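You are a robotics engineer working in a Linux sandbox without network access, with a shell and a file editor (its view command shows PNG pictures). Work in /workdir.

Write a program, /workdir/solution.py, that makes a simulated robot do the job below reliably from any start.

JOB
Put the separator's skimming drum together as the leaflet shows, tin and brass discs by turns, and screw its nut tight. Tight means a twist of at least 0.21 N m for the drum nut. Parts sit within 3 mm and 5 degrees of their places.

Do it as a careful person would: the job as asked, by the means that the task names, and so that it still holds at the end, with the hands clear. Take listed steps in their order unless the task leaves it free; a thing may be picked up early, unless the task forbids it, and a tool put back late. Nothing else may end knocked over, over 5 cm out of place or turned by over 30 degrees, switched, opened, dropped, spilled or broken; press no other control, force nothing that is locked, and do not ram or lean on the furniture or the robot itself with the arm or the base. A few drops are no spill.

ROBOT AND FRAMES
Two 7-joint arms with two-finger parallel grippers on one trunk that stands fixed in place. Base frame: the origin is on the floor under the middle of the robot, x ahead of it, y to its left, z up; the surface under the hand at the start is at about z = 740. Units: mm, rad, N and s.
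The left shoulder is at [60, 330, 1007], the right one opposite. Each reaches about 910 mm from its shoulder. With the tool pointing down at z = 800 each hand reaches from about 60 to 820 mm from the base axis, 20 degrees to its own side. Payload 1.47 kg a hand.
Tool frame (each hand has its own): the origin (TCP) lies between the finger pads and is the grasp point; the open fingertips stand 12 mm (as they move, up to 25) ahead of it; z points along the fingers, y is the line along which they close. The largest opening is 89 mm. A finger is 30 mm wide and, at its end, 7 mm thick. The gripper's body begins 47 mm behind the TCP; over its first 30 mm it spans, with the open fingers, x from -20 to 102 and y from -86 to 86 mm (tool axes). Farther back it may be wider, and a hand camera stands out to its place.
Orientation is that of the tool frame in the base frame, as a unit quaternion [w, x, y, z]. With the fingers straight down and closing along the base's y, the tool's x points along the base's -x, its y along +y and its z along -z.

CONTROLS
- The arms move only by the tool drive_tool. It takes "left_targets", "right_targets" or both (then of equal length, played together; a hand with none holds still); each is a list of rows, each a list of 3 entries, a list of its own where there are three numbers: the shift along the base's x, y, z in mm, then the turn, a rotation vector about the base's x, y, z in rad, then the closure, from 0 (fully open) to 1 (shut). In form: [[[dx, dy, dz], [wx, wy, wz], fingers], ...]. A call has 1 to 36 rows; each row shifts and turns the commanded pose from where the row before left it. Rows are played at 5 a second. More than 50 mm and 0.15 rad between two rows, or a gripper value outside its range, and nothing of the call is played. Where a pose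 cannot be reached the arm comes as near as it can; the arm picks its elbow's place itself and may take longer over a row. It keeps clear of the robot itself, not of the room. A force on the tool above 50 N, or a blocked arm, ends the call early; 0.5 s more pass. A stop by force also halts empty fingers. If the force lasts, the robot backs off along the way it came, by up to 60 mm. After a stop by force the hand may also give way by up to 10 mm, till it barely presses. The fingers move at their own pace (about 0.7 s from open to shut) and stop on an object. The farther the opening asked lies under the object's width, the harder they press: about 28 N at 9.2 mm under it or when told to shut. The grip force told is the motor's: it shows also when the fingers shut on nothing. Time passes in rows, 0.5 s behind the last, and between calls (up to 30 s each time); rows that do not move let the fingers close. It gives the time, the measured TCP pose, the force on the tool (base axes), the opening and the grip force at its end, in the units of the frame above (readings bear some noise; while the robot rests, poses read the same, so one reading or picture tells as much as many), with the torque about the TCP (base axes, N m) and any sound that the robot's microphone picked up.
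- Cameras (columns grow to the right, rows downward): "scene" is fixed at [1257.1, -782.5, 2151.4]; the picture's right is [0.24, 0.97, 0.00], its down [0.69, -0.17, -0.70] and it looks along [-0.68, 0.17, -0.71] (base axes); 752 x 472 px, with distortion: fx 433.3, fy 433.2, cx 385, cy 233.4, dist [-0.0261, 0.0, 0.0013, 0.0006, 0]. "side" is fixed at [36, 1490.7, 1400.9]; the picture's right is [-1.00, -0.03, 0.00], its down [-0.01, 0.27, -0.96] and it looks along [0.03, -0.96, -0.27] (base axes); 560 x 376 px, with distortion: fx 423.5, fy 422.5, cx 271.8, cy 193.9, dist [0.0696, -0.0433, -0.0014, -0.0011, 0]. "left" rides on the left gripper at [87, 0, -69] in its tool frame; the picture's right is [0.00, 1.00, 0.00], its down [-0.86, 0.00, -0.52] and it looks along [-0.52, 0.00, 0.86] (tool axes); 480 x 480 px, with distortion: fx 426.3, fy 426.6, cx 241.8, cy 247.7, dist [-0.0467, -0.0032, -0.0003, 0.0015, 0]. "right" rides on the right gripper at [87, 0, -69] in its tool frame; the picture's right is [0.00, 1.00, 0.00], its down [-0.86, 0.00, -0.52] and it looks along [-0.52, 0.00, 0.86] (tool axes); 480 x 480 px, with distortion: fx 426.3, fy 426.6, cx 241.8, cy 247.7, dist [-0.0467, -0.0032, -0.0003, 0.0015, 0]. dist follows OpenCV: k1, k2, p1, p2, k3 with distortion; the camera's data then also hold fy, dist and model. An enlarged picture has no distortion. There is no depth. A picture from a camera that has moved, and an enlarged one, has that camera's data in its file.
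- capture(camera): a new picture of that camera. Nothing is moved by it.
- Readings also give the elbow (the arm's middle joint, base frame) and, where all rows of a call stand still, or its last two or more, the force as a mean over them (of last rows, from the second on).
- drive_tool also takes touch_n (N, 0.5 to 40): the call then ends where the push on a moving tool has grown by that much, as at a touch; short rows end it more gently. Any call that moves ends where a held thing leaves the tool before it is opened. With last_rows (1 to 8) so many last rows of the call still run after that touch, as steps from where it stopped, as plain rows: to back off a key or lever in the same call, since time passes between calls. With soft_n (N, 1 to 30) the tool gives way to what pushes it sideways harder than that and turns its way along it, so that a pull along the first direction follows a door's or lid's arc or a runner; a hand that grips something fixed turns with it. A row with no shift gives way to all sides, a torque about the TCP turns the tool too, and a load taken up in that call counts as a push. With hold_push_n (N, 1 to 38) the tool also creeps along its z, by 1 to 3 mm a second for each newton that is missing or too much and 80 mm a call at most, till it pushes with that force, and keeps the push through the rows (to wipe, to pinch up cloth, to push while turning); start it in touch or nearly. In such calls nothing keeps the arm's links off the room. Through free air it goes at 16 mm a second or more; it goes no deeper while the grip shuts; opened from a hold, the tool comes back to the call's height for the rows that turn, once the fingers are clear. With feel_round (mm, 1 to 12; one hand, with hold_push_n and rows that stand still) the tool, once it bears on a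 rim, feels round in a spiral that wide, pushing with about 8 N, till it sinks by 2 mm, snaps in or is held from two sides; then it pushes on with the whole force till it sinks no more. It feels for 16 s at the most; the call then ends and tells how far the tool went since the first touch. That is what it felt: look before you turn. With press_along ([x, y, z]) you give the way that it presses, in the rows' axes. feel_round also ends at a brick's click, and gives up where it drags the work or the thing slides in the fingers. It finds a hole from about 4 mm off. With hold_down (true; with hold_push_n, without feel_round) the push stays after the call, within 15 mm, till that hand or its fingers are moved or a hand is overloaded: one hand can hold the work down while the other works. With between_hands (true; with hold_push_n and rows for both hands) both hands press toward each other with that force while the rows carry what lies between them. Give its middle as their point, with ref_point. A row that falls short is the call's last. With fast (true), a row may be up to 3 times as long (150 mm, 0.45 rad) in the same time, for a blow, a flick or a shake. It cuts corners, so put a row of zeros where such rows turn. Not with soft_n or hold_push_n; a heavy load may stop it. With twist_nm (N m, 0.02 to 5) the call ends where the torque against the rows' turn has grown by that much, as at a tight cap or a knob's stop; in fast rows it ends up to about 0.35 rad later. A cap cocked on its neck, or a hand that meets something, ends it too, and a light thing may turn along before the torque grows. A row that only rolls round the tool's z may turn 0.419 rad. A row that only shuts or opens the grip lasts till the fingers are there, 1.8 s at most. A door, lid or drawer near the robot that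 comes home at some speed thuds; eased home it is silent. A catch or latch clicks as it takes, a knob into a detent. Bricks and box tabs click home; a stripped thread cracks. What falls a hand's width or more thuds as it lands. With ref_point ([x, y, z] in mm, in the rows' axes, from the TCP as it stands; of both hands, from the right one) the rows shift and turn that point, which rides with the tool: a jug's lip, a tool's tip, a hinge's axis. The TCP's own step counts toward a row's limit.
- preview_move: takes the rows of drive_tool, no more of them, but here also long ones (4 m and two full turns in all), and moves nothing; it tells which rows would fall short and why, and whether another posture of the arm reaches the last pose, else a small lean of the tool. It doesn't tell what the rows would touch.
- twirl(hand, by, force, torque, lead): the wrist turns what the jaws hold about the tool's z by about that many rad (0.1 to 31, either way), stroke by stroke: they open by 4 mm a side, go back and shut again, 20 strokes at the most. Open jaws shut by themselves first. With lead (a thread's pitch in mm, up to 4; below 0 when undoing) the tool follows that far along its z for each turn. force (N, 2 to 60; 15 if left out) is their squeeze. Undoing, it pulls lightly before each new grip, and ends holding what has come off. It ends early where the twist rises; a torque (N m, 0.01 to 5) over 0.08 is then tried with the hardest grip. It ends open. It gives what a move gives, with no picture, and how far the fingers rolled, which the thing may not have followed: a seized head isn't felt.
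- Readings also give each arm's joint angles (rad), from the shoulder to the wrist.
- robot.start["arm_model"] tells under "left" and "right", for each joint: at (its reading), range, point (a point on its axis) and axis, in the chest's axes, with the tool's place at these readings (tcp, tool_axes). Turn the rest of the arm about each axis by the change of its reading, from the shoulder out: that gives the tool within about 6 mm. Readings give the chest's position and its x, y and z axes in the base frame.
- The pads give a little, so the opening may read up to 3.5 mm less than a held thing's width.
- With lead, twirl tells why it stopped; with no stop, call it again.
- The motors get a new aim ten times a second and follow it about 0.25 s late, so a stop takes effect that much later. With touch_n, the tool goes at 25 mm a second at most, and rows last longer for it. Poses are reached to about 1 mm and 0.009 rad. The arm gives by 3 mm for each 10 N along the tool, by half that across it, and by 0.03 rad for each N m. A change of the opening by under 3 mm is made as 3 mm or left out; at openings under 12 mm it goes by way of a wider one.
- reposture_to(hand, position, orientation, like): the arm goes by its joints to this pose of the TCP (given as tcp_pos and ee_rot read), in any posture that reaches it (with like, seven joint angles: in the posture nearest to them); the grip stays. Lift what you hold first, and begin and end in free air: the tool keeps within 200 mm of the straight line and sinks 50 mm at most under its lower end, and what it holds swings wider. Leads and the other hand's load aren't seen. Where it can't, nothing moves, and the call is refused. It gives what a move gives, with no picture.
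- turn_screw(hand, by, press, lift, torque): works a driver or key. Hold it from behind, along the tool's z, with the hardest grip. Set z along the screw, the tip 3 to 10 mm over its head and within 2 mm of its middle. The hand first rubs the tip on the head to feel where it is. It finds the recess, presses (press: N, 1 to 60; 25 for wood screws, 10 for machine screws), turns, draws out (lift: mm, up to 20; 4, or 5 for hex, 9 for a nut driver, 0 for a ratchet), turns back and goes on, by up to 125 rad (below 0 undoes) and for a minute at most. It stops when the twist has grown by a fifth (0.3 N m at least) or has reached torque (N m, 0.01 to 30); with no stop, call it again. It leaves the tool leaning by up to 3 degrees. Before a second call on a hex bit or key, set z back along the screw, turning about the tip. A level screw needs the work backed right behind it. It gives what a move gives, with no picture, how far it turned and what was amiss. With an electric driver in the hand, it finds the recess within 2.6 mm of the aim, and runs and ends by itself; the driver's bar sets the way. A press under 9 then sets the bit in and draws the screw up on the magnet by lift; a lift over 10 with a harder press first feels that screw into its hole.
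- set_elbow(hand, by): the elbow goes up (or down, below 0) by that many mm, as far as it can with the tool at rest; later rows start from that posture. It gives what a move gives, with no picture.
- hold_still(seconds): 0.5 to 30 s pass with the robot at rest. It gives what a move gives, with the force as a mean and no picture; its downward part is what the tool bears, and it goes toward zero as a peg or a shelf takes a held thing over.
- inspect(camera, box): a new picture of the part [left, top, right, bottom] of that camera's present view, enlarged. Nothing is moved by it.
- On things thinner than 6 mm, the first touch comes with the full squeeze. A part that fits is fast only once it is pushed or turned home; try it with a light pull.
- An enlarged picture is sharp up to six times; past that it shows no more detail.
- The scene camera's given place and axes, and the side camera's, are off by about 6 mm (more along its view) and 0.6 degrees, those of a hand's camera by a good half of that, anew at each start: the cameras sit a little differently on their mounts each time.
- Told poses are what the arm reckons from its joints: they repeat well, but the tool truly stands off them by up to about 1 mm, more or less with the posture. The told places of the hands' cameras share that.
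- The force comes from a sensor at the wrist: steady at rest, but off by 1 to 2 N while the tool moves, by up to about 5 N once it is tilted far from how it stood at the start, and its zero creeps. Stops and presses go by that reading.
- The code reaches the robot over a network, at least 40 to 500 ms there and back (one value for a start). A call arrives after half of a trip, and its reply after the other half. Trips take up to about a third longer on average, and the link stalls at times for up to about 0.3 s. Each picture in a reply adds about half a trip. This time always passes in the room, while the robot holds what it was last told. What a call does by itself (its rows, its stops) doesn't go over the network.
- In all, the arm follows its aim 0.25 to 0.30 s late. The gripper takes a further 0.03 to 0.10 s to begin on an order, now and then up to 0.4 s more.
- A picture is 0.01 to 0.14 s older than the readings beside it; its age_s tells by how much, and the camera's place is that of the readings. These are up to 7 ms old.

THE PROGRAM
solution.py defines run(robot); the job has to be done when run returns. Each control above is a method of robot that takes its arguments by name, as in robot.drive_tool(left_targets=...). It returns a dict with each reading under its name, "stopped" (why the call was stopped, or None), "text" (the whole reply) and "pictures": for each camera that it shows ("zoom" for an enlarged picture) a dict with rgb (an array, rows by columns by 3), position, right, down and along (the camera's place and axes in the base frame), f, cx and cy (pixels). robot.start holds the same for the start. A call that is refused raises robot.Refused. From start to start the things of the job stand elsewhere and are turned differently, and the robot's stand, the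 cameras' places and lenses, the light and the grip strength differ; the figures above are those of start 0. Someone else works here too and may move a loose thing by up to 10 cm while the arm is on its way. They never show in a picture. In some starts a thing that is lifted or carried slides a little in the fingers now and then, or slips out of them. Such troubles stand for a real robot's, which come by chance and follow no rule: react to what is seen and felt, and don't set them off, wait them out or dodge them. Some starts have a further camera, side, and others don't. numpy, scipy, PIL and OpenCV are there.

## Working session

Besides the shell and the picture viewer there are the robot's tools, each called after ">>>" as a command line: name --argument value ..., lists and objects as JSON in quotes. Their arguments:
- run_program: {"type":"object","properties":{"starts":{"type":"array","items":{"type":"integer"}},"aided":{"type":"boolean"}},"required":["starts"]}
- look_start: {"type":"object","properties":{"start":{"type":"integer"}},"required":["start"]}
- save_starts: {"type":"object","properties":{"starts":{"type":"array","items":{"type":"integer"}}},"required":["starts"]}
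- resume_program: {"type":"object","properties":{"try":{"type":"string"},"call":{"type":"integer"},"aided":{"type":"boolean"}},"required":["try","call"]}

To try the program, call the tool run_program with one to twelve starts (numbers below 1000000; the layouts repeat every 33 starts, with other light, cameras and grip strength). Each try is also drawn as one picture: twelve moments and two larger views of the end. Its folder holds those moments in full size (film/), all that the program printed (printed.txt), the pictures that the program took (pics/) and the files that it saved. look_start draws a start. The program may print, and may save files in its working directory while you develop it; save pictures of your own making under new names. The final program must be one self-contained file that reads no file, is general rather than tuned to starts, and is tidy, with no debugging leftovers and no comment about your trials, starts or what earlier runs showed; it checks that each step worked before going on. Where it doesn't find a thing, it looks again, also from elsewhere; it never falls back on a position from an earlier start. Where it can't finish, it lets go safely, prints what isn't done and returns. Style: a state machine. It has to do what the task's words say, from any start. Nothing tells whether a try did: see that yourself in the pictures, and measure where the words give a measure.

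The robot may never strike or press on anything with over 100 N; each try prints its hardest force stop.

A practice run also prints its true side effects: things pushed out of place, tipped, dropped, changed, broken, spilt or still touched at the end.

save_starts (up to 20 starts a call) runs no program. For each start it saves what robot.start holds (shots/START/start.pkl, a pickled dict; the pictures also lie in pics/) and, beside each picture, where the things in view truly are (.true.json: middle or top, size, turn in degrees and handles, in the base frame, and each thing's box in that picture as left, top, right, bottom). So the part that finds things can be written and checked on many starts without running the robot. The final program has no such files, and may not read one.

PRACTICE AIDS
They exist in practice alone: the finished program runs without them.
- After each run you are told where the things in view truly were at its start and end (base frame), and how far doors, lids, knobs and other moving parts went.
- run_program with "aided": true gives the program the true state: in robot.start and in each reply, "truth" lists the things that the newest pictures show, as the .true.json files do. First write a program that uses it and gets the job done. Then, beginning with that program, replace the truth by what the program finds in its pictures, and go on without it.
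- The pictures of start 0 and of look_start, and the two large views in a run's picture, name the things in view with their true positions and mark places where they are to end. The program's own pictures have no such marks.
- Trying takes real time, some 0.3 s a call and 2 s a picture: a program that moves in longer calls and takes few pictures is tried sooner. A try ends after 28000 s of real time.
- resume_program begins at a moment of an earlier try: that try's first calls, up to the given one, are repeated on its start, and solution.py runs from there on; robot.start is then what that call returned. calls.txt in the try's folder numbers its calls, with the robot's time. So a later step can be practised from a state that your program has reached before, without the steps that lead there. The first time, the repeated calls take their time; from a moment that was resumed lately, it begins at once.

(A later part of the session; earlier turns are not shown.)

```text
truly, parts that move: shoe brush drawer slides from 0 (shut) to 192 (open) mm: 0 at the start, 0 to 0 on the way, 0 at the end; brown mailer front wall turns from 90 (shut) to 0 (open) degrees: 0 at the start, 0 to 0 on the way, 0 at the end; brown mailer right front ear turns from 90 (shut) to 0 (open) degrees: -0 at the start, -0 to -0 on the way, -0 at the end; brown mailer back wall turns from 90 (shut) to 0 (open) degrees: 0 at the start, 0 to 0 on the way, 0 at the end; brown mailer lid turns from 90 (shut) to 0 (open) degrees: 0 at the start, 0 to 0 on the way, 0 at the end
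, 58.0, 180)
 105.9 tin disc grip   ([-1.0, 1.0, -7.0], -90.0, 0) 53.6 27.3  
 107.3 tin disc lift   ([-0.0, 0.0, -6.0], -90.0, 0) 53.6 27.5  
 109.5 tin disc over   ([0.0, 0.0, -7.0], -90.0, 1) 53.6 27.5  
 113.4 tin disc down   ([-1.0, 0.0, -7.0], -90.0, 1) 53.6 27.7  2 (left hand): the force on the tool changed by as much 
    -> ([600.0, 60.0, 790.0], -90.0, 0)
 124.1 brass di grip   ([0.0, -1.0, -8.0], -90.0, 1) 54.0 27.1  
 125.5 brass di lift   ([0.0, 0.0, -8.0], -90.0, 1) 54.0 27.1  
 127.3 brass di over   ([1.0, 0.0, -7.0], -90.0, 1) 54.0 26.9  
 128.3 brass di down   ([0.0, 0.0, -8.0], -90.0, 1) 54.0 27.7  
    -> ([584.0, -3.0, 767.0], 70.0, 171)
 140.0 tin disc grip   ([-0.0, 1.0, -9.0], -74.0, 0) 53.6 26.7  
 141.6 tin disc lift   ([0.0, 1.0, -8.0], -74.0, 0) 53.6 27.4  
 143.4 tin disc over   ([0.0, 0.0, -9.0], -74.0, 0) 53.6 27.4  
 147.1 tin disc down   ([-0.0, 1.0, -8.0], -74.0, 0) 53.6 27.7  2 (left hand): the force on the tool changed by as much 
    -> ([600.0, 60.0, 794.0], -75.0, 0)
 157.9 brass di grip   ([-0.0, 0.0, -8.0], -90.0, 0) 54.0 27.3  
 159.3 brass di lift   ([0.0, -0.0, -8.0], -90.0, 0) 54.0 27.5  
 160.8 brass di over   ([0.0, -1.0, -8.0], -90.0, 0) 54.0 27.5  
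 161.9 brass di down   ([0.0, -0.0, -8.0], -90.0, 0) 54.0 28.0  1 (right hand): the force on the tool changed by as muc 
    -> ([629.0, 6.0, 764.0], 96.0, 163)
 172.3 tin disc grip   ([0.0, 1.0, -8.0], -90.0, 1) 54.0 27.2  
 173.7 tin disc lift   ([0.0, 1.0, -7.0], -90.0, 1) 54.0 27.4  
 176.1 tin disc over   ([-0.0, 1.0, -7.0], -90.0, 1) 54.0 27.3  
 179.7 tin disc down   ([-0.0, 1.0, -6.0], -91.0, 3) 54.0 27.7  2 (left hand): the force on the tool changed by as much 
    -> ([600.0, 60.0, 798.0], -92.0, 0)
 190.8 dividing grip   ([1.0, 0.0, -4.0], -90.0, 0) 54.0 27.5  
 192.2 dividing lift   ([1.0, -0.0, -4.0], -90.0, 0) 54.0 27.7  
 194.1 dividing over   ([0.0, 0.0, -4.0], -90.0, 0) 54.0 27.0  
 195.1 dividing down   ([1.0, 0.0, -4.0], -90.0, 1) 54.0 27.7  
    -> ([632.0, 1.0, 771.0], 85.0, 152)
drum hood [743. -90. 781.] [array([743., -90., 781.])]
[0. 0. 0.]
 206.4 drum hoo grip   ([3.0, 0.0, -4.0], -7.0, 0) 64.8 26.0  
 207.7 drum hoo lift   ([3.0, 1.0, -4.0], -7.0, 0) 64.8 25.6  
 210.9 drum hoo over   ([3.0, 1.0, -4.0], -4.0, 0) 64.4 25.1  
 215.2 drum hoo down   ([3.0, 1.0, -5.0], -4.0, 0) 64.4 24.5  3 (right hand): the force on the tool changed by as muc 
    -> ([600.0, 60.0, 801.0], -4.0, 0)
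([770.0, 17.0, 758.0], 76.0, 0) [array([770.,  17., 758.])]

start 9: the program ran to its end; ended at 210 s after 110 calls; force stops 0; side effects: none; picture: runs/017_start9/film.png
truly, at the start (base frame, mm): sealing ring middle [730.0, 230.0, 762.0], turned -90.0 degrees; tin disc middle [555.0, 225.0, 775.0], turned -90.0 degrees; brass disc middle [555.0, -5.0, 775.0], turned -90.0 degrees; tin disc middle [555.0, 315.0, 775.0], turned -90.0 degrees; brass disc middle [555.0, -95.0, 775.0], turned -90.0 degrees; tin disc middle [640.0, 225.0, 775.0], turned -90.0 degrees; brass disc middle [640.0, -5.0, 775.0], turned -90.0 degrees; tin disc middle [640.0, 315.0, 775.0], turned -90.0 degrees; dividing disc middle [640.0, -95.0, 779.0], turned -90.0 degrees; drum hood middle [759.0, -46.0, 781.0], turned 16.0 degrees; drum nut middle [775.0, 61.0, 758.0], turned -149.0 degrees; drum foot middle [600.0, 110.0, 800.0], turned -90.0 degrees; drying board middle [640.0, 110.0, 763.0], turned -90.0 degrees
truly, at the end (base frame, mm): brass disc middle [601.0, 110.0, 797.0], turned -90.0 degrees; brass disc middle [601.0, 110.0, 805.0], turned -90.0 degrees; tin disc middle [600.0, 110.0, 809.0], turned -90.0 degrees; dividing disc middle [600.0, 110.0, 817.0], turned -90.0 degrees; drum hood middle [599.0, 110.0, 805.0], turned 16.0 degrees; drum nut middle [775.0, 61.0, 758.0], turned -149.0 degrees; drum foot middle [600.0, 110.0, 800.0], turned -90.0 degrees; drying board middle [640.0, 110.0, 763.0], turned -90.0 degrees; skimming drum leaflet middle [914.0, 27.0, 873.0], turned -89.0 degrees; wrapped apple cheese middle [530.0, 140.0, 556.0], turned -90.0 degrees; brown mailer left lid wing middle [770.0, -65.0, 541.0], turned to 0.0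 degrees (shut 90.0, open 0.0)
truly, parts that move: brown mailer front wall turns from 90 (shut) to 0 (open) degrees: 0 at the start, 0 to 0 on the way, 0 at the end; brown mailer right front ear turns from 90 (shut) to 0 (open) degrees: -0 at the start, -0 to -0 on the way, -0 at the end; brown mailer left lid wing turns from 90 (shut) to 0 (open) degrees: 0 at the start, 0 to 0 on the way, 0 at the end; brown mailer back wall turns from 90 (shut) to 0 (open) degrees: 0 at the start, 0 to 0 on the way, 0 at the end; brown mailer lid turns from 90 (shut) to 0 (open) degrees: 0 at the start, 0 to 0 on the way, 0 at the end
, -90.0, 0) 53.8 23.0  
  81.2 tin disc over   ([0.0, 1.0, -8.0], -90.0, 0) 53.8 23.1  
  85.3 tin disc down   ([0.0, 0.0, -8.0], -90.0, 0) 53.8 22.8  2 (left hand): the force on the tool changed by as much 
    -> ([600.0, 110.0, 794.0], -86.0, 0)
  96.4 brass di grip   ([-0.0, -0.0, -8.0], -90.0, 1) 53.8 23.1  
  98.0 brass di lift   ([0.0, -0.0, -8.0], -90.0, 1) 53.8 22.3  
 100.4 brass di over   ([-0.0, -1.0, -8.0], -90.0, 1) 53.8 22.4  
 104.3 brass di down   ([-1.0, 0.0, -8.0], -90.0, 1) 53.8 22.9  2 (right hand): the force on the tool changed by as muc 
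    -> ([600.0, 111.0, 798.0], -90.0, 0)
 116.2 tin disc grip   ([1.0, 1.0, -8.0], -90.0, 1) 53.8 23.2  
 117.8 tin disc lift   ([1.0, 1.0, -8.0], -90.0, 1) 53.8 22.6  
 119.9 tin disc over   ([1.0, 0.0, -8.0], -90.0, 1) 53.8 22.9  
 123.5 tin disc down   ([0.0, 0.0, -7.0], -90.0, 1) 53.8 23.2  2 (left hand): the force on the tool changed by as much 
    -> ([600.0, 110.0, 802.0], -91.0, 0)
 135.5 brass di grip   ([1.0, 0.0, -9.0], -90.0, 0) 53.8 23.3  
 137.3 brass di lift   ([1.0, -0.0, -9.0], -90.0, 0) 53.8 23.1  
 139.3 brass di over   ([1.0, 0.0, -9.0], -90.0, 0) 53.8 23.2  
 142.9 brass di down   ([1.0, 0.0, -8.0], -90.0, 0) 53.8 22.8  2 (right hand): the force on the tool changed by as muc 
    -> ([600.0, 111.0, 805.0], -90.0, 0)
 154.9 tin disc grip   ([1.0, 0.0, -8.0], -90.0, 1) 53.8 23.0  
 156.5 tin disc lift   ([1.0, 0.0, -8.0], -90.0, 1) 53.8 23.0  
 158.9 tin disc over   ([1.0, 1.0, -7.0], -90.0, 1) 53.8 22.5  
 162.3 tin disc down   ([1.0, -0.0, -7.0], -90.0, 1) 53.8 23.2  2 (left hand): the force on the tool changed by as much 
    -> ([600.0, 110.0, 809.0], -90.0, 0)
 173.3 dividing grip   ([0.0, -0.0, -4.0], -90.0, 0) 53.8 23.1  
 174.9 dividing lift   ([0.0, -0.0, -4.0], -90.0, 2) 53.8 22.5  
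 177.3 dividing over   ([1.0, 0.0, -4.0], -90.0, 2) 53.8 23.4  
 180.5 dividing down   ([1.0, 0.0, -4.0], -90.0, 2) 53.8 23.2  2 (right hand): the force on the tool changed by as muc 
    -> ([600.0, 110.0, 817.0], -90.0, 0)
drum hood [759. -46. 781.] [array([759., -46., 781.])]
[0. 0. 0.]
 196.0 drum hoo grip   ([4.0, 1.0, -4.0], 16.0, 0) 64.7 24.3  
 197.4 drum hoo lift   ([3.0, 1.0, -4.0], 16.0, 0) 64.7 24.7  
 201.2 drum hoo over   ([4.0, 1.0, -4.0], 16.0, 0) 64.7 23.9  
 205.6 drum hoo down   ([3.0, 1.0, -4.0], 16.0, 0) 64.7 24.1  3 (right hand): the force on the tool changed by as muc 
    -> ([599.0, 110.0, 805.0], 16.0, 0)
([775.0, 61.0, 758.0], -149.0, 0) [array([775.,  61., 758.])]

start 10: the program ran to its end; ended at 191 s after 110 calls; force stops 0; side effects: none; picture: runs/017_start10/film.png
truly, at the start (base frame, mm): sealing ring middle [730.0, 130.0, 762.0], turned -90.0 degrees; tin disc middle [555.0, 125.0, 775.0], turned -90.0 degrees; brass disc middle [555.0, -105.0, 775.0], turned -90.0 degrees; tin disc middle [555.0, 215.0, 775.0], turned -90.0 degrees; brass disc middle [555.0, -195.0, 775.0], turned -90.0 degrees; tin disc middle [640.0, 125.0, 775.0], turned -90.0 degrees; brass disc middle [640.0, -105.0, 775.0], turned -90.0 degrees; tin disc middle [640.0, 215.0, 775.0], turned -90.0 degrees; dividing disc middle [640.0, -195.0, 779.0], turned -90.0 degrees; drum hood middle [751.0, -167.0, 781.0], turned -174.0 degrees; drum nut middle [769.0, -10.0, 758.0], turned -67.0 degrees; drum foot middle [600.0, 10.0, 800.0], turned -90.0 degrees
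truly, at the end (base frame, mm): sealing ring middle [600.0, 10.0, 774.0], turned -91.0 degrees; brass disc middle [601.0, 11.0, 790.0], turned -90.0 degrees; brass disc middle [600.0, 11.0, 797.0], turned -90.0 degrees; tin disc middle [601.0, 10.0, 809.0], turned -90.0 degrees; dividing disc middle [601.0, 11.0, 817.0], turned -90.0 degrees; drum hood middle [601.0, 10.0, 805.0], turned -174.0 degrees; drum nut middle [769.0, -10.0, 758.0], turned -67.0 degrees; drum foot middle [601.0, 10.0, 800.0], turned -90.0 degrees; drying board middle [640.0, 10.0, 763.0], turned -90.0 degrees; skimming drum leaflet middle [910.0, -171.0, 873.0], turned -91.0 degrees
truly, parts that move: brown mailer front wall turns from 90 (shut) to 0 (open) degrees: 0 at the start, 0 to 0 on the way, 0 at the end; brown mailer right front ear turns from 90 (shut) to 0 (open) degrees: -0 at the start, -0 to -0 on the way, -0 at the end; brown mailer back wall turns from 90 (shut) to 0 (open) degrees: 0 at the start, 0 to 0 on the way, 0 at the end; brown mailer lid turns from 90 (shut) to 0 (open) degrees: 0 at the start, 0 to 0 on the way, 0 at the end
.8  
  71.4 tin disc over   ([0.0, 0.0, -8.0], -90.0, 1) 54.0 27.2  
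  75.1 tin disc down   ([0.0, -1.0, -8.0], -90.0, 1) 54.0 27.6  2 (left hand): the force on the tool changed by as much 
    -> ([600.0, 10.0, 794.0], -90.0, 0)
  86.6 brass di grip   ([-1.0, 0.0, -7.0], -90.0, 1) 54.0 27.0  
  88.0 brass di lift   ([-1.0, 0.0, -7.0], -90.0, 1) 54.0 27.2  
  90.3 brass di over   ([-0.0, 0.0, -8.0], -90.0, 1) 54.0 27.5  
  93.9 brass di down   ([-0.0, 0.0, -7.0], -90.0, 1) 54.0 27.7  2 (right hand): the force on the tool changed by as muc 
    -> ([600.0, 10.0, 798.0], -90.0, 0)
 105.6 tin disc grip   ([-0.0, 0.0, -8.0], -90.0, 0) 54.0 27.8  
 107.1 tin disc lift   ([-0.0, -1.0, -8.0], -90.0, 0) 54.0 27.5  
 109.0 tin disc over   ([-1.0, -1.0, -8.0], -90.0, 0) 54.0 27.1  
 112.5 tin disc down   ([-1.0, 0.0, -8.0], -90.0, 0) 54.0 27.5  2 (left hand): the force on the tool changed by as much 
    -> ([600.0, 9.0, 802.0], -90.0, 0)
 123.0 brass di grip   ([1.0, 0.0, -8.0], -90.0, 0) 54.0 27.0  
 124.4 brass di lift   ([0.0, 1.0, -8.0], -90.0, 0) 54.0 27.7  
 126.2 brass di over   ([1.0, 1.0, -8.0], -90.0, 0) 54.0 27.4  
 129.5 brass di down   ([1.0, 0.0, -8.0], -90.0, 0) 54.0 27.5  2 (right hand): the force on the tool changed by as muc 
    -> ([600.0, 10.0, 806.0], -90.0, 0)
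 139.0 tin disc grip   ([-0.0, -0.0, -8.0], -90.0, 0) 54.0 27.7  
 140.6 tin disc lift   ([-0.0, 0.0, -8.0], -90.0, 0) 54.0 27.0  
 142.8 tin disc over   ([-0.0, -1.0, -8.0], -90.0, 0) 54.0 27.7  
 146.0 tin disc down   ([-1.0, -0.0, -7.0], -90.0, 0) 54.0 27.8  2 (left hand): the force on the tool changed by as much 
    -> ([600.0, 9.0, 809.0], -90.0, 0)
 156.6 dividing grip   ([-1.0, 0.0, -4.0], -90.0, 0) 54.0 27.6  
 158.0 dividing lift   ([-0.0, 0.0, -4.0], -90.0, 0) 54.0 27.1  
 160.3 dividing over   ([-1.0, 1.0, -4.0], -90.0, 0) 54.0 27.7  
 163.2 dividing down   ([-1.0, 0.0, -4.0], -90.0, 1) 54.0 27.4  2 (right hand): the force on the tool changed by as muc 
    -> ([600.0, 11.0, 817.0], -90.0, 0)
drum hood [ 751. -167.  781.] [array([ 751., -167.,  781.])]
[0. 0. 0.]
 177.0 drum hoo grip   ([4.0, 1.0, -4.0], -174.0, 0) 65.2 27.2  
 178.4 drum hoo lift   ([4.0, 1.0, -4.0], -174.0, 0) 65.2 26.0  
 182.0 drum hoo over   ([4.0, 1.0, -4.0], -174.0, 0) 65.2 27.2  
 186.2 drum hoo down   ([4.0, 1.0, -4.0], -174.0, 0) 65.2 27.0  3 (right hand): the force on the tool changed by as muc 
    -> ([601.0, 10.0, 805.0], -174.0, 0)
([769.0, -10.0, 758.0], -67.0, 0) [array([769., -10., 758.])]

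start 11: the program ran to its end; ended at 176 s after 110 calls; force stops 0; side effects: none; picture: runs/017_start11/film.png
truly, at the start (base frame, mm): sealing ring middle [730.0, 180.0, 762.0], turned -90.0 degrees; tin disc middle [555.0, 175.0, 775.0], turned -90.0 degrees; brass disc middle [555.0, -55.0, 775.0], turned -90.0 degrees; tin disc middle [555.0, 265.0, 775.0], turned -90.0 degrees; brass disc middle [555.0, -145.0, 775.0], turned -90.0 degrees; tin disc middle [640.0, 175.0, 775.0], turned -90.0 degrees; brass disc middle [640.0, -55.0, 775.0], turned -90.0 degrees; tin disc middle [640.0, 265.0, 775.0], turned -90.0 degrees; dividing disc middle [640.0, -145.0, 779.0], turned -90.0 degrees; drum hood middle [722.0, -98.0, 781.0], turned 104.0 degrees; drum nut middle [756.0, 108.0, 758.0], turned 49.0 degrees; drum foot middle [600.0, 60.0, 800.0], turned -90.0 degrees; drying board middle [640.0, 60.0, 763.0], turned -90.0 degrees
truly, at the end (base frame, mm): sealing ring middle [600.0, 59.0, 774.0], turned -93.0 degrees; tin disc middle [600.0, 60.0, 786.0], turned -90.0 degrees; brass disc middle [591.0, 3.0, 767.0], turned 56.0 degrees; tin disc middle [600.0, 60.0, 790.0], turned -90.0 degrees; brass disc middle [556.0, -21.0, 774.0], turned -92.0 degrees; tin disc middle [600.0, 60.0, 794.0], turned -88.0 degrees; brass disc middle [625.0, -7.0, 766.0], turned 124.0 degrees; tin disc middle [599.0, 59.0, 798.0], turned -91.0 degrees; dividing disc middle [641.0, -15.0, 770.0], turned -134.0 degrees; drum hood middle [704.0, -164.0, 781.0], turned 106.0 degrees; drum nut middle [756.0, 108.0, 758.0], turned 49.0 degrees; drum foot middle [600.0, 60.0, 800.0], turned -90.0 degrees; drying board middle [640.0, 60.0, 763.0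], turned -90.0 degrees; skimming drum leaflet middle [903.0, -35.0, 873.0], turned -93.0 degrees
truly, parts that move: brown mailer front wall turns from 90 (shut) to 0 (open) degrees: 0 at the start, 0 to 0 on the way, 0 at the end; brown mailer right front ear turns from 90 (shut) to 0 (open) degrees: -0 at the start, -0 to -0 on the way, -0 at the end; brown mailer back wall turns from 90 (shut) to 0 (open) degrees: 0 at the start, 0 to 0 on the way, 0 at the end; brown mailer lid turns from 90 (shut) to 0 (open) degrees: 0 at the start, 0 to 0 on the way, 0 at the end
lift   ([0.0, 0.0, -8.0], -90.0, 0) 54.1 26.0  
  66.6 tin disc over   ([0.0, 1.0, -7.0], -90.0, 0) 54.1 25.1  
  70.3 tin disc down   ([1.0, 0.0, -7.0], -90.0, 0) 54.1 25.8  2 (left hand): the force on the tool changed by as much 
    -> ([600.0, 60.0, 790.0], -90.0, 0)
  80.6 brass di grip   ([1.0, 0.0, -9.0], -90.0, 1) 54.1 25.5  
  82.0 brass di lift   ([1.0, -0.0, -9.0], -90.0, 1) 54.1 25.7  
  83.8 brass di over   ([1.0, -0.0, -9.0], -90.0, 1) 54.1 25.3  
  84.8 brass di down   ([1.0, 0.0, -8.0], -90.0, 1) 54.1 25.3  
    -> ([591.0, 5.0, 767.0], 58.0, 134)
  95.1 tin disc grip   ([-1.0, -0.0, -8.0], -90.0, 1) 54.1 25.9  
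  96.4 tin disc lift   ([-1.0, -0.0, -8.0], -90.0, 1) 54.1 25.4  
  98.2 tin disc over   ([-2.0, -0.0, -9.0], -90.0, 1) 54.1 25.5  
 102.1 tin disc down   ([-1.0, 0.0, -8.0], -90.0, 1) 54.1 25.0  2 (left hand): the force on the tool changed by as much 
    -> ([600.0, 60.0, 794.0], -90.0, 0)
 112.2 brass di grip   ([1.0, -1.0, -8.0], -90.0, 0) 54.1 25.2  
 113.6 brass di lift   ([1.0, -0.0, -8.0], -90.0, 0) 54.1 25.6  
 115.0 brass di over   ([2.0, -1.0, -7.0], -90.0, 0) 54.1 25.6  
 116.0 brass di down   ([1.0, -1.0, -8.0], -90.0, 0) 54.1 25.3  1 (right hand): the force on the tool changed by as muc 
    -> ([590.0, 2.0, 767.0], 55.0, 135)
 125.7 tin disc grip   ([0.0, 1.0, -8.0], -90.0, 0) 54.1 25.4  
 127.1 tin disc lift   ([0.0, 0.0, -8.0], -90.0, 1) 54.1 26.0  
 129.3 tin disc over   ([-0.0, 0.0, -9.0], -90.0, 1) 54.1 25.7  
 132.9 tin disc down   ([1.0, 0.0, -8.0], -90.0, 1) 54.1 25.7  2 (left hand): the force on the tool changed by as much 
    -> ([600.0, 60.0, 798.0], -90.0, 0)
 145.2 dividing grip   ([0.0, -1.0, -5.0], -90.0, 1) 54.1 25.6  
 146.5 dividing lift   ([0.0, -0.0, -4.0], -90.0, 1) 54.1 25.8  
 148.5 dividing over   ([1.0, -0.0, -4.0], -90.0, 1) 54.1 25.4  
 149.5 dividing down   ([0.0, -1.0, -4.0], -90.0, 1) 54.1 25.5  2 (right hand): the force on the tool changed by as muc 
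    -> ([641.0, -15.0, 770.0], -134.0, 120)
drum hood [722. -98. 781.] [array([722., -98., 781.])]
[-1. -5.  0.]
 162.2 drum hoo grip   ([-15.0, -57.0, -11.0], 106.0, 2) 58.5 5.0  
 164.7 drum hoo lift   ([-8.0, -60.0, -70.0], 106.0, 0) 54.4 0.0  
 167.8 drum hoo over   ([108.0, -223.0, -110.0], 106.0, 0) 54.4 0.0  
 172.3 drum hoo down   ([109.0, -224.0, -23.0], 106.0, 0) 54.7 0.0  3 (right hand): the force on the tool changed by as muc 
    -> ([704.0, -164.0, 781.0], 106.0, 0)
([756.0, 108.0, 758.0], 49.0, 0) [array([756., 108., 758.])]

start 12: the program ran to its end; ended at 221 s after 110 calls; force stops 0; side effects: none; picture: runs/017_start12/film.png
truly, at the start (base frame, mm): sealing ring middle [730.0, 130.0, 762.0], turned -90.0 degrees; tin disc middle [555.0, 125.0, 775.0], turned -90.0 degrees; brass disc middle [555.0, -105.0, 775.0], turned -90.0 degrees; tin disc middle [555.0, 215.0, 775.0], turned -90.0 degrees; brass disc middle [555.0, -195.0, 775.0], turned -90.0 degrees; tin disc middle [640.0, 125.0, 775.0], turned -90.0 degrees; brass disc middle [640.0, -105.0, 775.0], turned -90.0 degrees; tin disc middle [640.0, 215.0, 775.0], turned -90.0 degrees; dividing disc middle [640.0, -195.0, 779.0], turned -90.0 degrees; drum hood middle [724.0, -207.0, 781.0], turned -66.0 degrees; drum nut middle [725.0, 10.0, 758.0], turned -90.0 degrees; drum foot middle [600.0, 10.0, 800.0], turned -90.0 degrees; drying board middle [640.0, 10.0, 763.0], turned -90.0 degrees
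truly, at the end (base frame, mm): tin disc middle [600.0, 10.0, 786.0], turned -90.0 degrees; brass disc middle [600.0, 11.0, 789.0], turned -90.0 degrees; tin disc middle [600.0, 11.0, 793.0], turned -90.0 degrees; brass disc middle [600.0, 11.0, 797.0], turned -96.0 degrees; tin disc middle [600.0, 11.0, 801.0], turned -89.0 degrees; brass disc middle [600.0, 10.0, 805.0], turned -90.0 degrees; tin disc middle [600.0, 11.0, 809.0], turned -90.0 degrees; dividing disc middle [600.0, 11.0, 817.0], turned -98.0 degrees; drum hood middle [599.0, 10.0, 805.0], turned -66.0 degrees; drum nut middle [725.0, 10.0, 758.0], turned -90.0 degrees; drum foot middle [600.0, 10.0, 800.0], turned -90.0 degrees; drying board middle [640.0, 10.0, 763.0], turned -90.0 degrees; skimming drum leaflet middle [916.0, -20.0, 873.0], turned -90.0 degrees; wrapped apple cheese middle [530.0, 40.0, 556.0], turned -90.0 degrees
truly, parts that move: brown mailer front wall turns from 90 (shut) to 0 (open) degrees: 0 at the start, 0 to 0 on the way, 0 at the end; brown mailer right front ear turns from 90 (shut) to 0 (open) degrees: -0 at the start, -0 to -0 on the way, -0 at the end; brown mailer back wall turns from 90 (shut) to 0 (open) degrees: 0 at the start, 0 to 0 on the way, 0 at the end; brown mailer lid turns from 90 (shut) to 0 (open) degrees: 0 at the start, 0 to 0 on the way, 0 at the end
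 27.9  
  82.7 tin disc over   ([0.0, -0.0, -7.0], -90.0, 1) 53.5 27.3  
  86.7 tin disc down   ([0.0, 0.0, -8.0], -90.0, 1) 53.5 27.4  2 (left hand): the force on the tool changed by as much 
    -> ([600.0, 10.0, 794.0], -90.0, 0)
  99.0 brass di grip   ([-1.0, 1.0, -9.0], -90.0, 1) 54.0 28.1  
 100.8 brass di lift   ([0.0, -0.0, -8.0], -90.0, 1) 54.0 27.5  
 103.2 brass di over   ([-1.0, 0.0, -7.0], -94.0, 2) 53.5 26.5  
 107.2 brass di down   ([-1.0, -0.0, -7.0], -94.0, 2) 53.5 26.3  2 (right hand): the force on the tool changed by as muc 
    -> ([600.0, 10.0, 798.0], -94.0, 0)
 120.2 tin disc grip   ([-0.0, -0.0, -10.0], -90.0, 0) 54.0 27.2  
 121.9 tin disc lift   ([-1.0, 0.0, -9.0], -90.0, 0) 54.0 27.5  
 124.0 tin disc over   ([0.0, -0.0, -9.0], -90.0, 0) 54.0 28.1  
 127.7 tin disc down   ([-1.0, -1.0, -9.0], -90.0, 0) 54.0 27.3  2 (left hand): the force on the tool changed by as much 
    -> ([600.0, 10.0, 802.0], -90.0, 0)
 141.4 brass di grip   ([0.0, -0.0, -8.0], -90.0, 1) 54.0 27.6  
 143.1 brass di lift   ([-0.0, 0.0, -8.0], -90.0, 1) 54.0 27.6  
 145.2 brass di over   ([0.0, 0.0, -8.0], -90.0, 1) 54.0 27.6  
 148.8 brass di down   ([-1.0, 0.0, -8.0], -90.0, 1) 54.0 27.2  2 (right hand): the force on the tool changed by as muc 
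    -> ([599.0, 10.0, 805.0], -90.0, 0)
 161.2 tin disc grip   ([-1.0, 0.0, -8.0], -90.0, 0) 54.0 28.2  
 162.9 tin disc lift   ([-1.0, 0.0, -9.0], -90.0, 0) 54.0 27.7  
 165.4 tin disc over   ([-0.0, 0.0, -8.0], -90.0, 1) 54.0 27.3  
 168.8 tin disc down   ([-1.0, -1.0, -9.0], -90.0, 0) 54.0 28.3  2 (left hand): the force on the tool changed by as much 
    -> ([600.0, 10.0, 809.0], -90.0, 0)
 181.7 dividing grip   ([0.0, 0.0, -4.0], -90.0, 0) 54.0 27.7  
 184.2 dividing lift   ([-0.0, 0.0, -4.0], -90.0, 0) 54.0 27.5  
 186.7 dividing over   ([0.0, 0.0, -2.0], -97.0, 1) 53.2 26.4  
 189.9 dividing down   ([-0.0, 0.0, -2.0], -97.0, 1) 53.2 26.2  2 (right hand): the force on the tool changed by as muc 
    -> ([600.0, 10.0, 817.0], -98.0, 0)
drum hood [ 724. -207.  781.] [array([ 724., -207.,  781.])]
[0. 0. 0.]
 206.1 drum hoo grip   ([4.0, 0.0, -4.0], -66.0, 0) 65.2 24.8  
 207.6 drum hoo lift   ([4.0, 1.0, -4.0], -66.0, 0) 65.2 24.7  
 211.6 drum hoo over   ([4.0, 0.0, -4.0], -66.0, 0) 65.2 24.7  
 216.0 drum hoo down   ([3.0, 0.0, -4.0], -66.0, 0) 65.2 24.4  3 (right hand): the force on the tool changed by as muc 
    -> ([599.0, 10.0, 805.0], -66.0, 0)
([725.0, 10.0, 758.0], -90.0, 0) [array([725.,  10., 758.])]
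```

```bash
cd /workdir; ls; cat lib.py; cat t3.py; ls runs | tail -30
```

```text
explore1.py
explore2.py
lib.py
mont.py
pics
runs
shots
solution.py
start0
t1.py
t2.py
t3.py
view
import numpy as np, math
from scipy.spatial.transform import Rotation as Rot
DOWN=np.array([[-1.,0,0],[0,1,0],[0,0,-1]])
def rz(a): return Rot.from_rotvec([0,0,a]).as_matrix()
def ry(a): return Rot.from_rotvec([0,a,0]).as_matrix()
def rx(a): return Rot.from_rotvec([a,0,0]).as_matrix()
def qmat(q): return Rot.from_quat([q[1],q[2],q[3],q[0]]).as_matrix()
class Arm:
    def __init__(s,robot,hand):
        s.r=robot; s.h=hand; s.last=robot.start; s.g=1-robot.start[hand+'_opening']/88.8
        s.g=float(np.clip(s.g,0,1))
        s.cp=s.p; s.cR=s.R
    @property
    def p(s): return np.array(s.last[s.h+'_tcp_pos'],float)
    @property
    def R(s): return qmat(s.last[s.h+'_ee_rot'])
    def drive(s,rows,**k):
        s.last=s.r.drive_tool(**{s.h+'_targets':rows},**k)
        if s.last['stopped'] or 'out of reach' in s.last['text']:
            s.cp=s.p; s.cR=s.R
        else:
            for d,w,g in rows:
                s.cp=s.cp+d; s.cR=Rot.from_rotvec(w).as_matrix()@s.cR
        return s.last
    def goto(s,p=None,R=None,g=None,w=None,step=40,astep=0.14,settle=0,**k):
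        if g is not None: s.g=g
        if w is not None: s.g=float(np.clip(1-w/88.9,0,1))
        d=np.zeros(3) if p is None else np.array(p,float)-s.cp
        w=np.zeros(3) if R is None else Rot.from_matrix(R@s.cR.T).as_rotvec()
        n=max(1,math.ceil(np.linalg.norm(d)/step),math.ceil(np.linalg.norm(w)/astep))
        rows=[[(d/n).tolist(),(w/n).tolist(),s.g]]*n+[[[0,0,0],[0,0,0],s.g]]*settle
        while rows:
            o=s.drive(rows[:36],**k); rows=rows[36:]
            if o['stopped']: break
        return o
def project(pic,P):
    d=np.asarray(P,float)-pic['position']
    z=d@pic['along']; x=d@pic['right']/z; y=d@pic['down']/z
    if 'dist' in pic:
        k1,k2,p1,p2,k3=pic['dist']; r2=x*x+y*y; k=1+k1*r2+k2*r2*r2+k3*r2**3
        x,y=x*k+2*p1*x*y+p2*(r2+2*x*x), y*k+p1*(r2+2*y*y)+2*p2*x*y
    return np.stack([pic['f']*x+pic['cx'],pic.get('fy',pic['f'])*y+pic['cy']],-1)
CAMP=np.array([87,0,-69.]); CAMA=np.array([-0.518,0,0.855])
from PIL import Image
def tip(w):
    s=(w-88.8)/110+0.6448
    return 12+55*math.sqrt(1-s*s)-42.04
def truth(o,name):
    return [(t['centre'],t['yaw'],t['tilt']) for t in o['truth'] if t['name']==name]
_n=[0]
def snap(robot,cam,name,P=None,half=60,flip=False,pic=None):
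    _n[0]+=1
    if P is None:
        o=robot.capture(camera=cam); im=o['pictures'][cam]['rgb']
    else:
        pic=pic or (robot.capture(camera=cam)['pictures'][cam] if cam in('left','right') else START['pictures'][cam])
        u=project(pic,P); h=half*pic['f']/np.linalg.norm(np.array(P)-pic['position'])
        H,W=pic['rgb'].shape[:2]
        b=np.clip([u[0]-h,u[1]-h,u[0]+h,u[1]+h],0,[W,H,W,H]).astype(int).tolist()
        o=robot.inspect(camera=cam,box=b); im=o['pictures']['zoom']['rgb']
    if cam in('left','right'): im=im[::-1,::-1]
    Image.fromarray(im).save(f's{_n[0]:02d}_{name}.png'); return o
def show(A,tag=''):
    o=A.last; h=A.h
    print(tag,'t',o['time_s'],'p',o[h+'_tcp_pos'],'F',o[h+'_force'],'T',o[h+'_wrist_torque'],'open',o[h+'_opening'],'gf',o[h+'_grip_force'],'cmd',A.cp.round(1),'stop',(o['stopped'] or '')[:60],{k[:25]:str(v)[:200] for k,v in o.items() if k not in BASE and 'mean force' not in k and 'stopped' not in k})
BASE={'stopped','text','time_s','truth','pictures','chest position','chest axes'}|{h+'_'+k for h in('left','right') for k in('tcp_pos','ee_rot','force','wrist_torque','opening','grip_force','joint angles','elbow')}|{h+" joints allow a turn about the tool's z of" for h in('left','right')}
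import pickle
START=None
def run(robot):
    global START; START=robot.start
    L=Arm(robot,'left'); Rr=Arm(robot,'right')
    def cur(): return (L.last if L.last['time_s']>Rr.last['time_s'] else Rr.last)
    Rr.goto([450,-300,1000],DOWN); L.goto([500,30,1080],DOWN)
    o=robot.capture(camera='left'); tr=o['truth']
    L.goto([450,330,1000],DOWN)
    get=lambda n:[np.array(t['centre']) for t in tr if t['name']==n]
    F=get('drum foot')[0]; fx,fy=F[:2]
    PARK={'left':[470,fy+280,900],'right':[470,fy-280,900]}
    def near(n,p,o=None):
        c=truth(o or cur(),n)
        return min(c,key=lambda t:np.linalg.norm(np.array(t[0])-p)) if c else None
    def log(A,tag,n):
        t=near(n,A.p); o=A.last
        print(f"{o['time_s']:6.1f} {n[:8]:8} {tag:6}",None if t is None else ((np.array(t[0])-A.p).round(0).tolist(),t[1],t[2]),o[A.h+'_opening'],o[A.h+'_grip_force'],(o['stopped'] or '')[14:70],[v for k,v in o.items() if 'sound' in k or 'heard' in k] or '')
        if 'left the tool' in (o['stopped'] or ''):
            A.goto(settle=10); print('   DROPPED',near(n,A.p), 'tcp',A.p); snap(robot,A.h,'drop'); return False
        return True
    Rr.goto(PARK['right'],DOWN)
    ring=np.array([fx+130,fy+120,762])
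    Y=rz(math.pi/2)@DOWN
    L.goto([ring[0]-28,ring[1],850],Y,w=20,settle=2)
    o=robot.capture(camera='left'); r2=np.array(near('sealing ring',ring,o)[0]); print('ring',r2-ring); ring=r2
    L.goto([ring[0]-28,ring[1],792],settle=2); L.goto([ring[0]-28,ring[1],780],step=1,touch_n=2)
    L.goto(L.cp+[0,0,0.4],g=1,settle=3); n='sealing ring'; log(L,'grip',n)
    L.goto([ring[0]-28,ring[1],885],step=20)
    if log(L,'lift',n):
        L.goto([fx-28,fy,885],settle=2)
        if log(L,'over',n):
            L.goto([fx-28,fy,833],touch_n=2); log(L,'down',n)
            L.goto(w=14,settle=2); print('    ->',near(n,F))
    L.goto([L.cp[0],L.cp[1],890]); L.goto(R=DOWN)
    tins=[np.array([fx+a,fy+b,775]) for a,b in((-45,115),(-45,205),(40,115),(40,205))]
    brass=[np.array([fx+a,fy-b,775]) for a,b in((-45,115),(-45,205),(40,115),(40,205))]
    seq=[(L,tins[0],'tin disc'),(Rr,brass[0],'brass disc'),(L,tins[1],'tin disc'),(Rr,brass[1],'brass disc'),(L,tins[2],'tin disc'),(Rr,brass[2],'brass disc'),(L,tins[3],'tin disc'),(Rr,brass[3],'dividing disc')]
    for i,(A,p,n) in enumerate(seq):
        A.goto([p[0],p[1],880],DOWN,w=68)
        o=robot.capture(camera=A.h); q=np.array(near(n,p,o)[0])
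        if np.linalg.norm((q-p)[:2])>3: print('MOVED',n,q-p)
        p=q
        A.goto([p[0],p[1],783],settle=3)
        A.goto(w=46,settle=2); log(A,'grip',n)
        A.goto([p[0],p[1],875],step=25)
        if log(A,'lift',n):
            A.goto([fx,fy,875],settle=2)
            if log(A,'over',n):
                A.goto([fx,fy,802],touch_n=3); log(A,'down',n)
                A.goto(w=64,settle=1); print('    ->',near(n,A.p))
        A.goto([A.cp[0],A.cp[1],890]); A.goto(PARK[A.h])
    A=Rr; n='drum hood'
    A.goto([620,fy-130,920],DOWN,w=80); o=robot.capture(camera=A.h); p=np.array(near(n,F,o)[0]); print(n,p,get(n))
    Rn=rz(math.atan2(p[1]+330,p[0]-60)*0.5)@ry(-0.2)@DOWN; ax=Rn[:,2]
    g=np.array([p[0],p[1],766])-ax*tip(65)
    A.goto(g+[-20,0,80],Rn); p2=np.array(near(n,F)[0]); print(p2-p); g=g+p2-p; p=p2
    A.goto(g+[0,0,50]); A.goto(g,settle=3); A.goto(w=55,settle=2); log(A,'grip',n)
    d=np.array([fx-p[0],fy-p[1],0])
    A.goto(g+[-5,0,65],step=25); 
    if log(A,'lift',n):
        A.goto(g+[-40,0,105],step=25); A.goto(g+d+[0,0,105],settle=2)
        if log(A,'over',n):
            A.goto(g+d+[0,0,15],touch_n=3); log(A,'down',n)
            A.goto(w=76,settle=1); print('    ->',near(n,A.p))
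    A.goto([A.cp[0],A.cp[1],900]); n='drum nut'
    o=robot.capture(camera=A.h); print(near(n,F,o),get(n))
    L.goto(PARK['left']); 
003_start0
004_start0
005_start0
006_start0
007_start0
008_start0
009_start0
010_start0
011_start0
011_start5
012_start0
013_start0
014_start0
015_start0
016_start0
017_start1
017_start10
017_start11
017_start12
017_start2
017_start3
017_start4
017_start5
017_start6
017_start7
017_start8
017_start9
```

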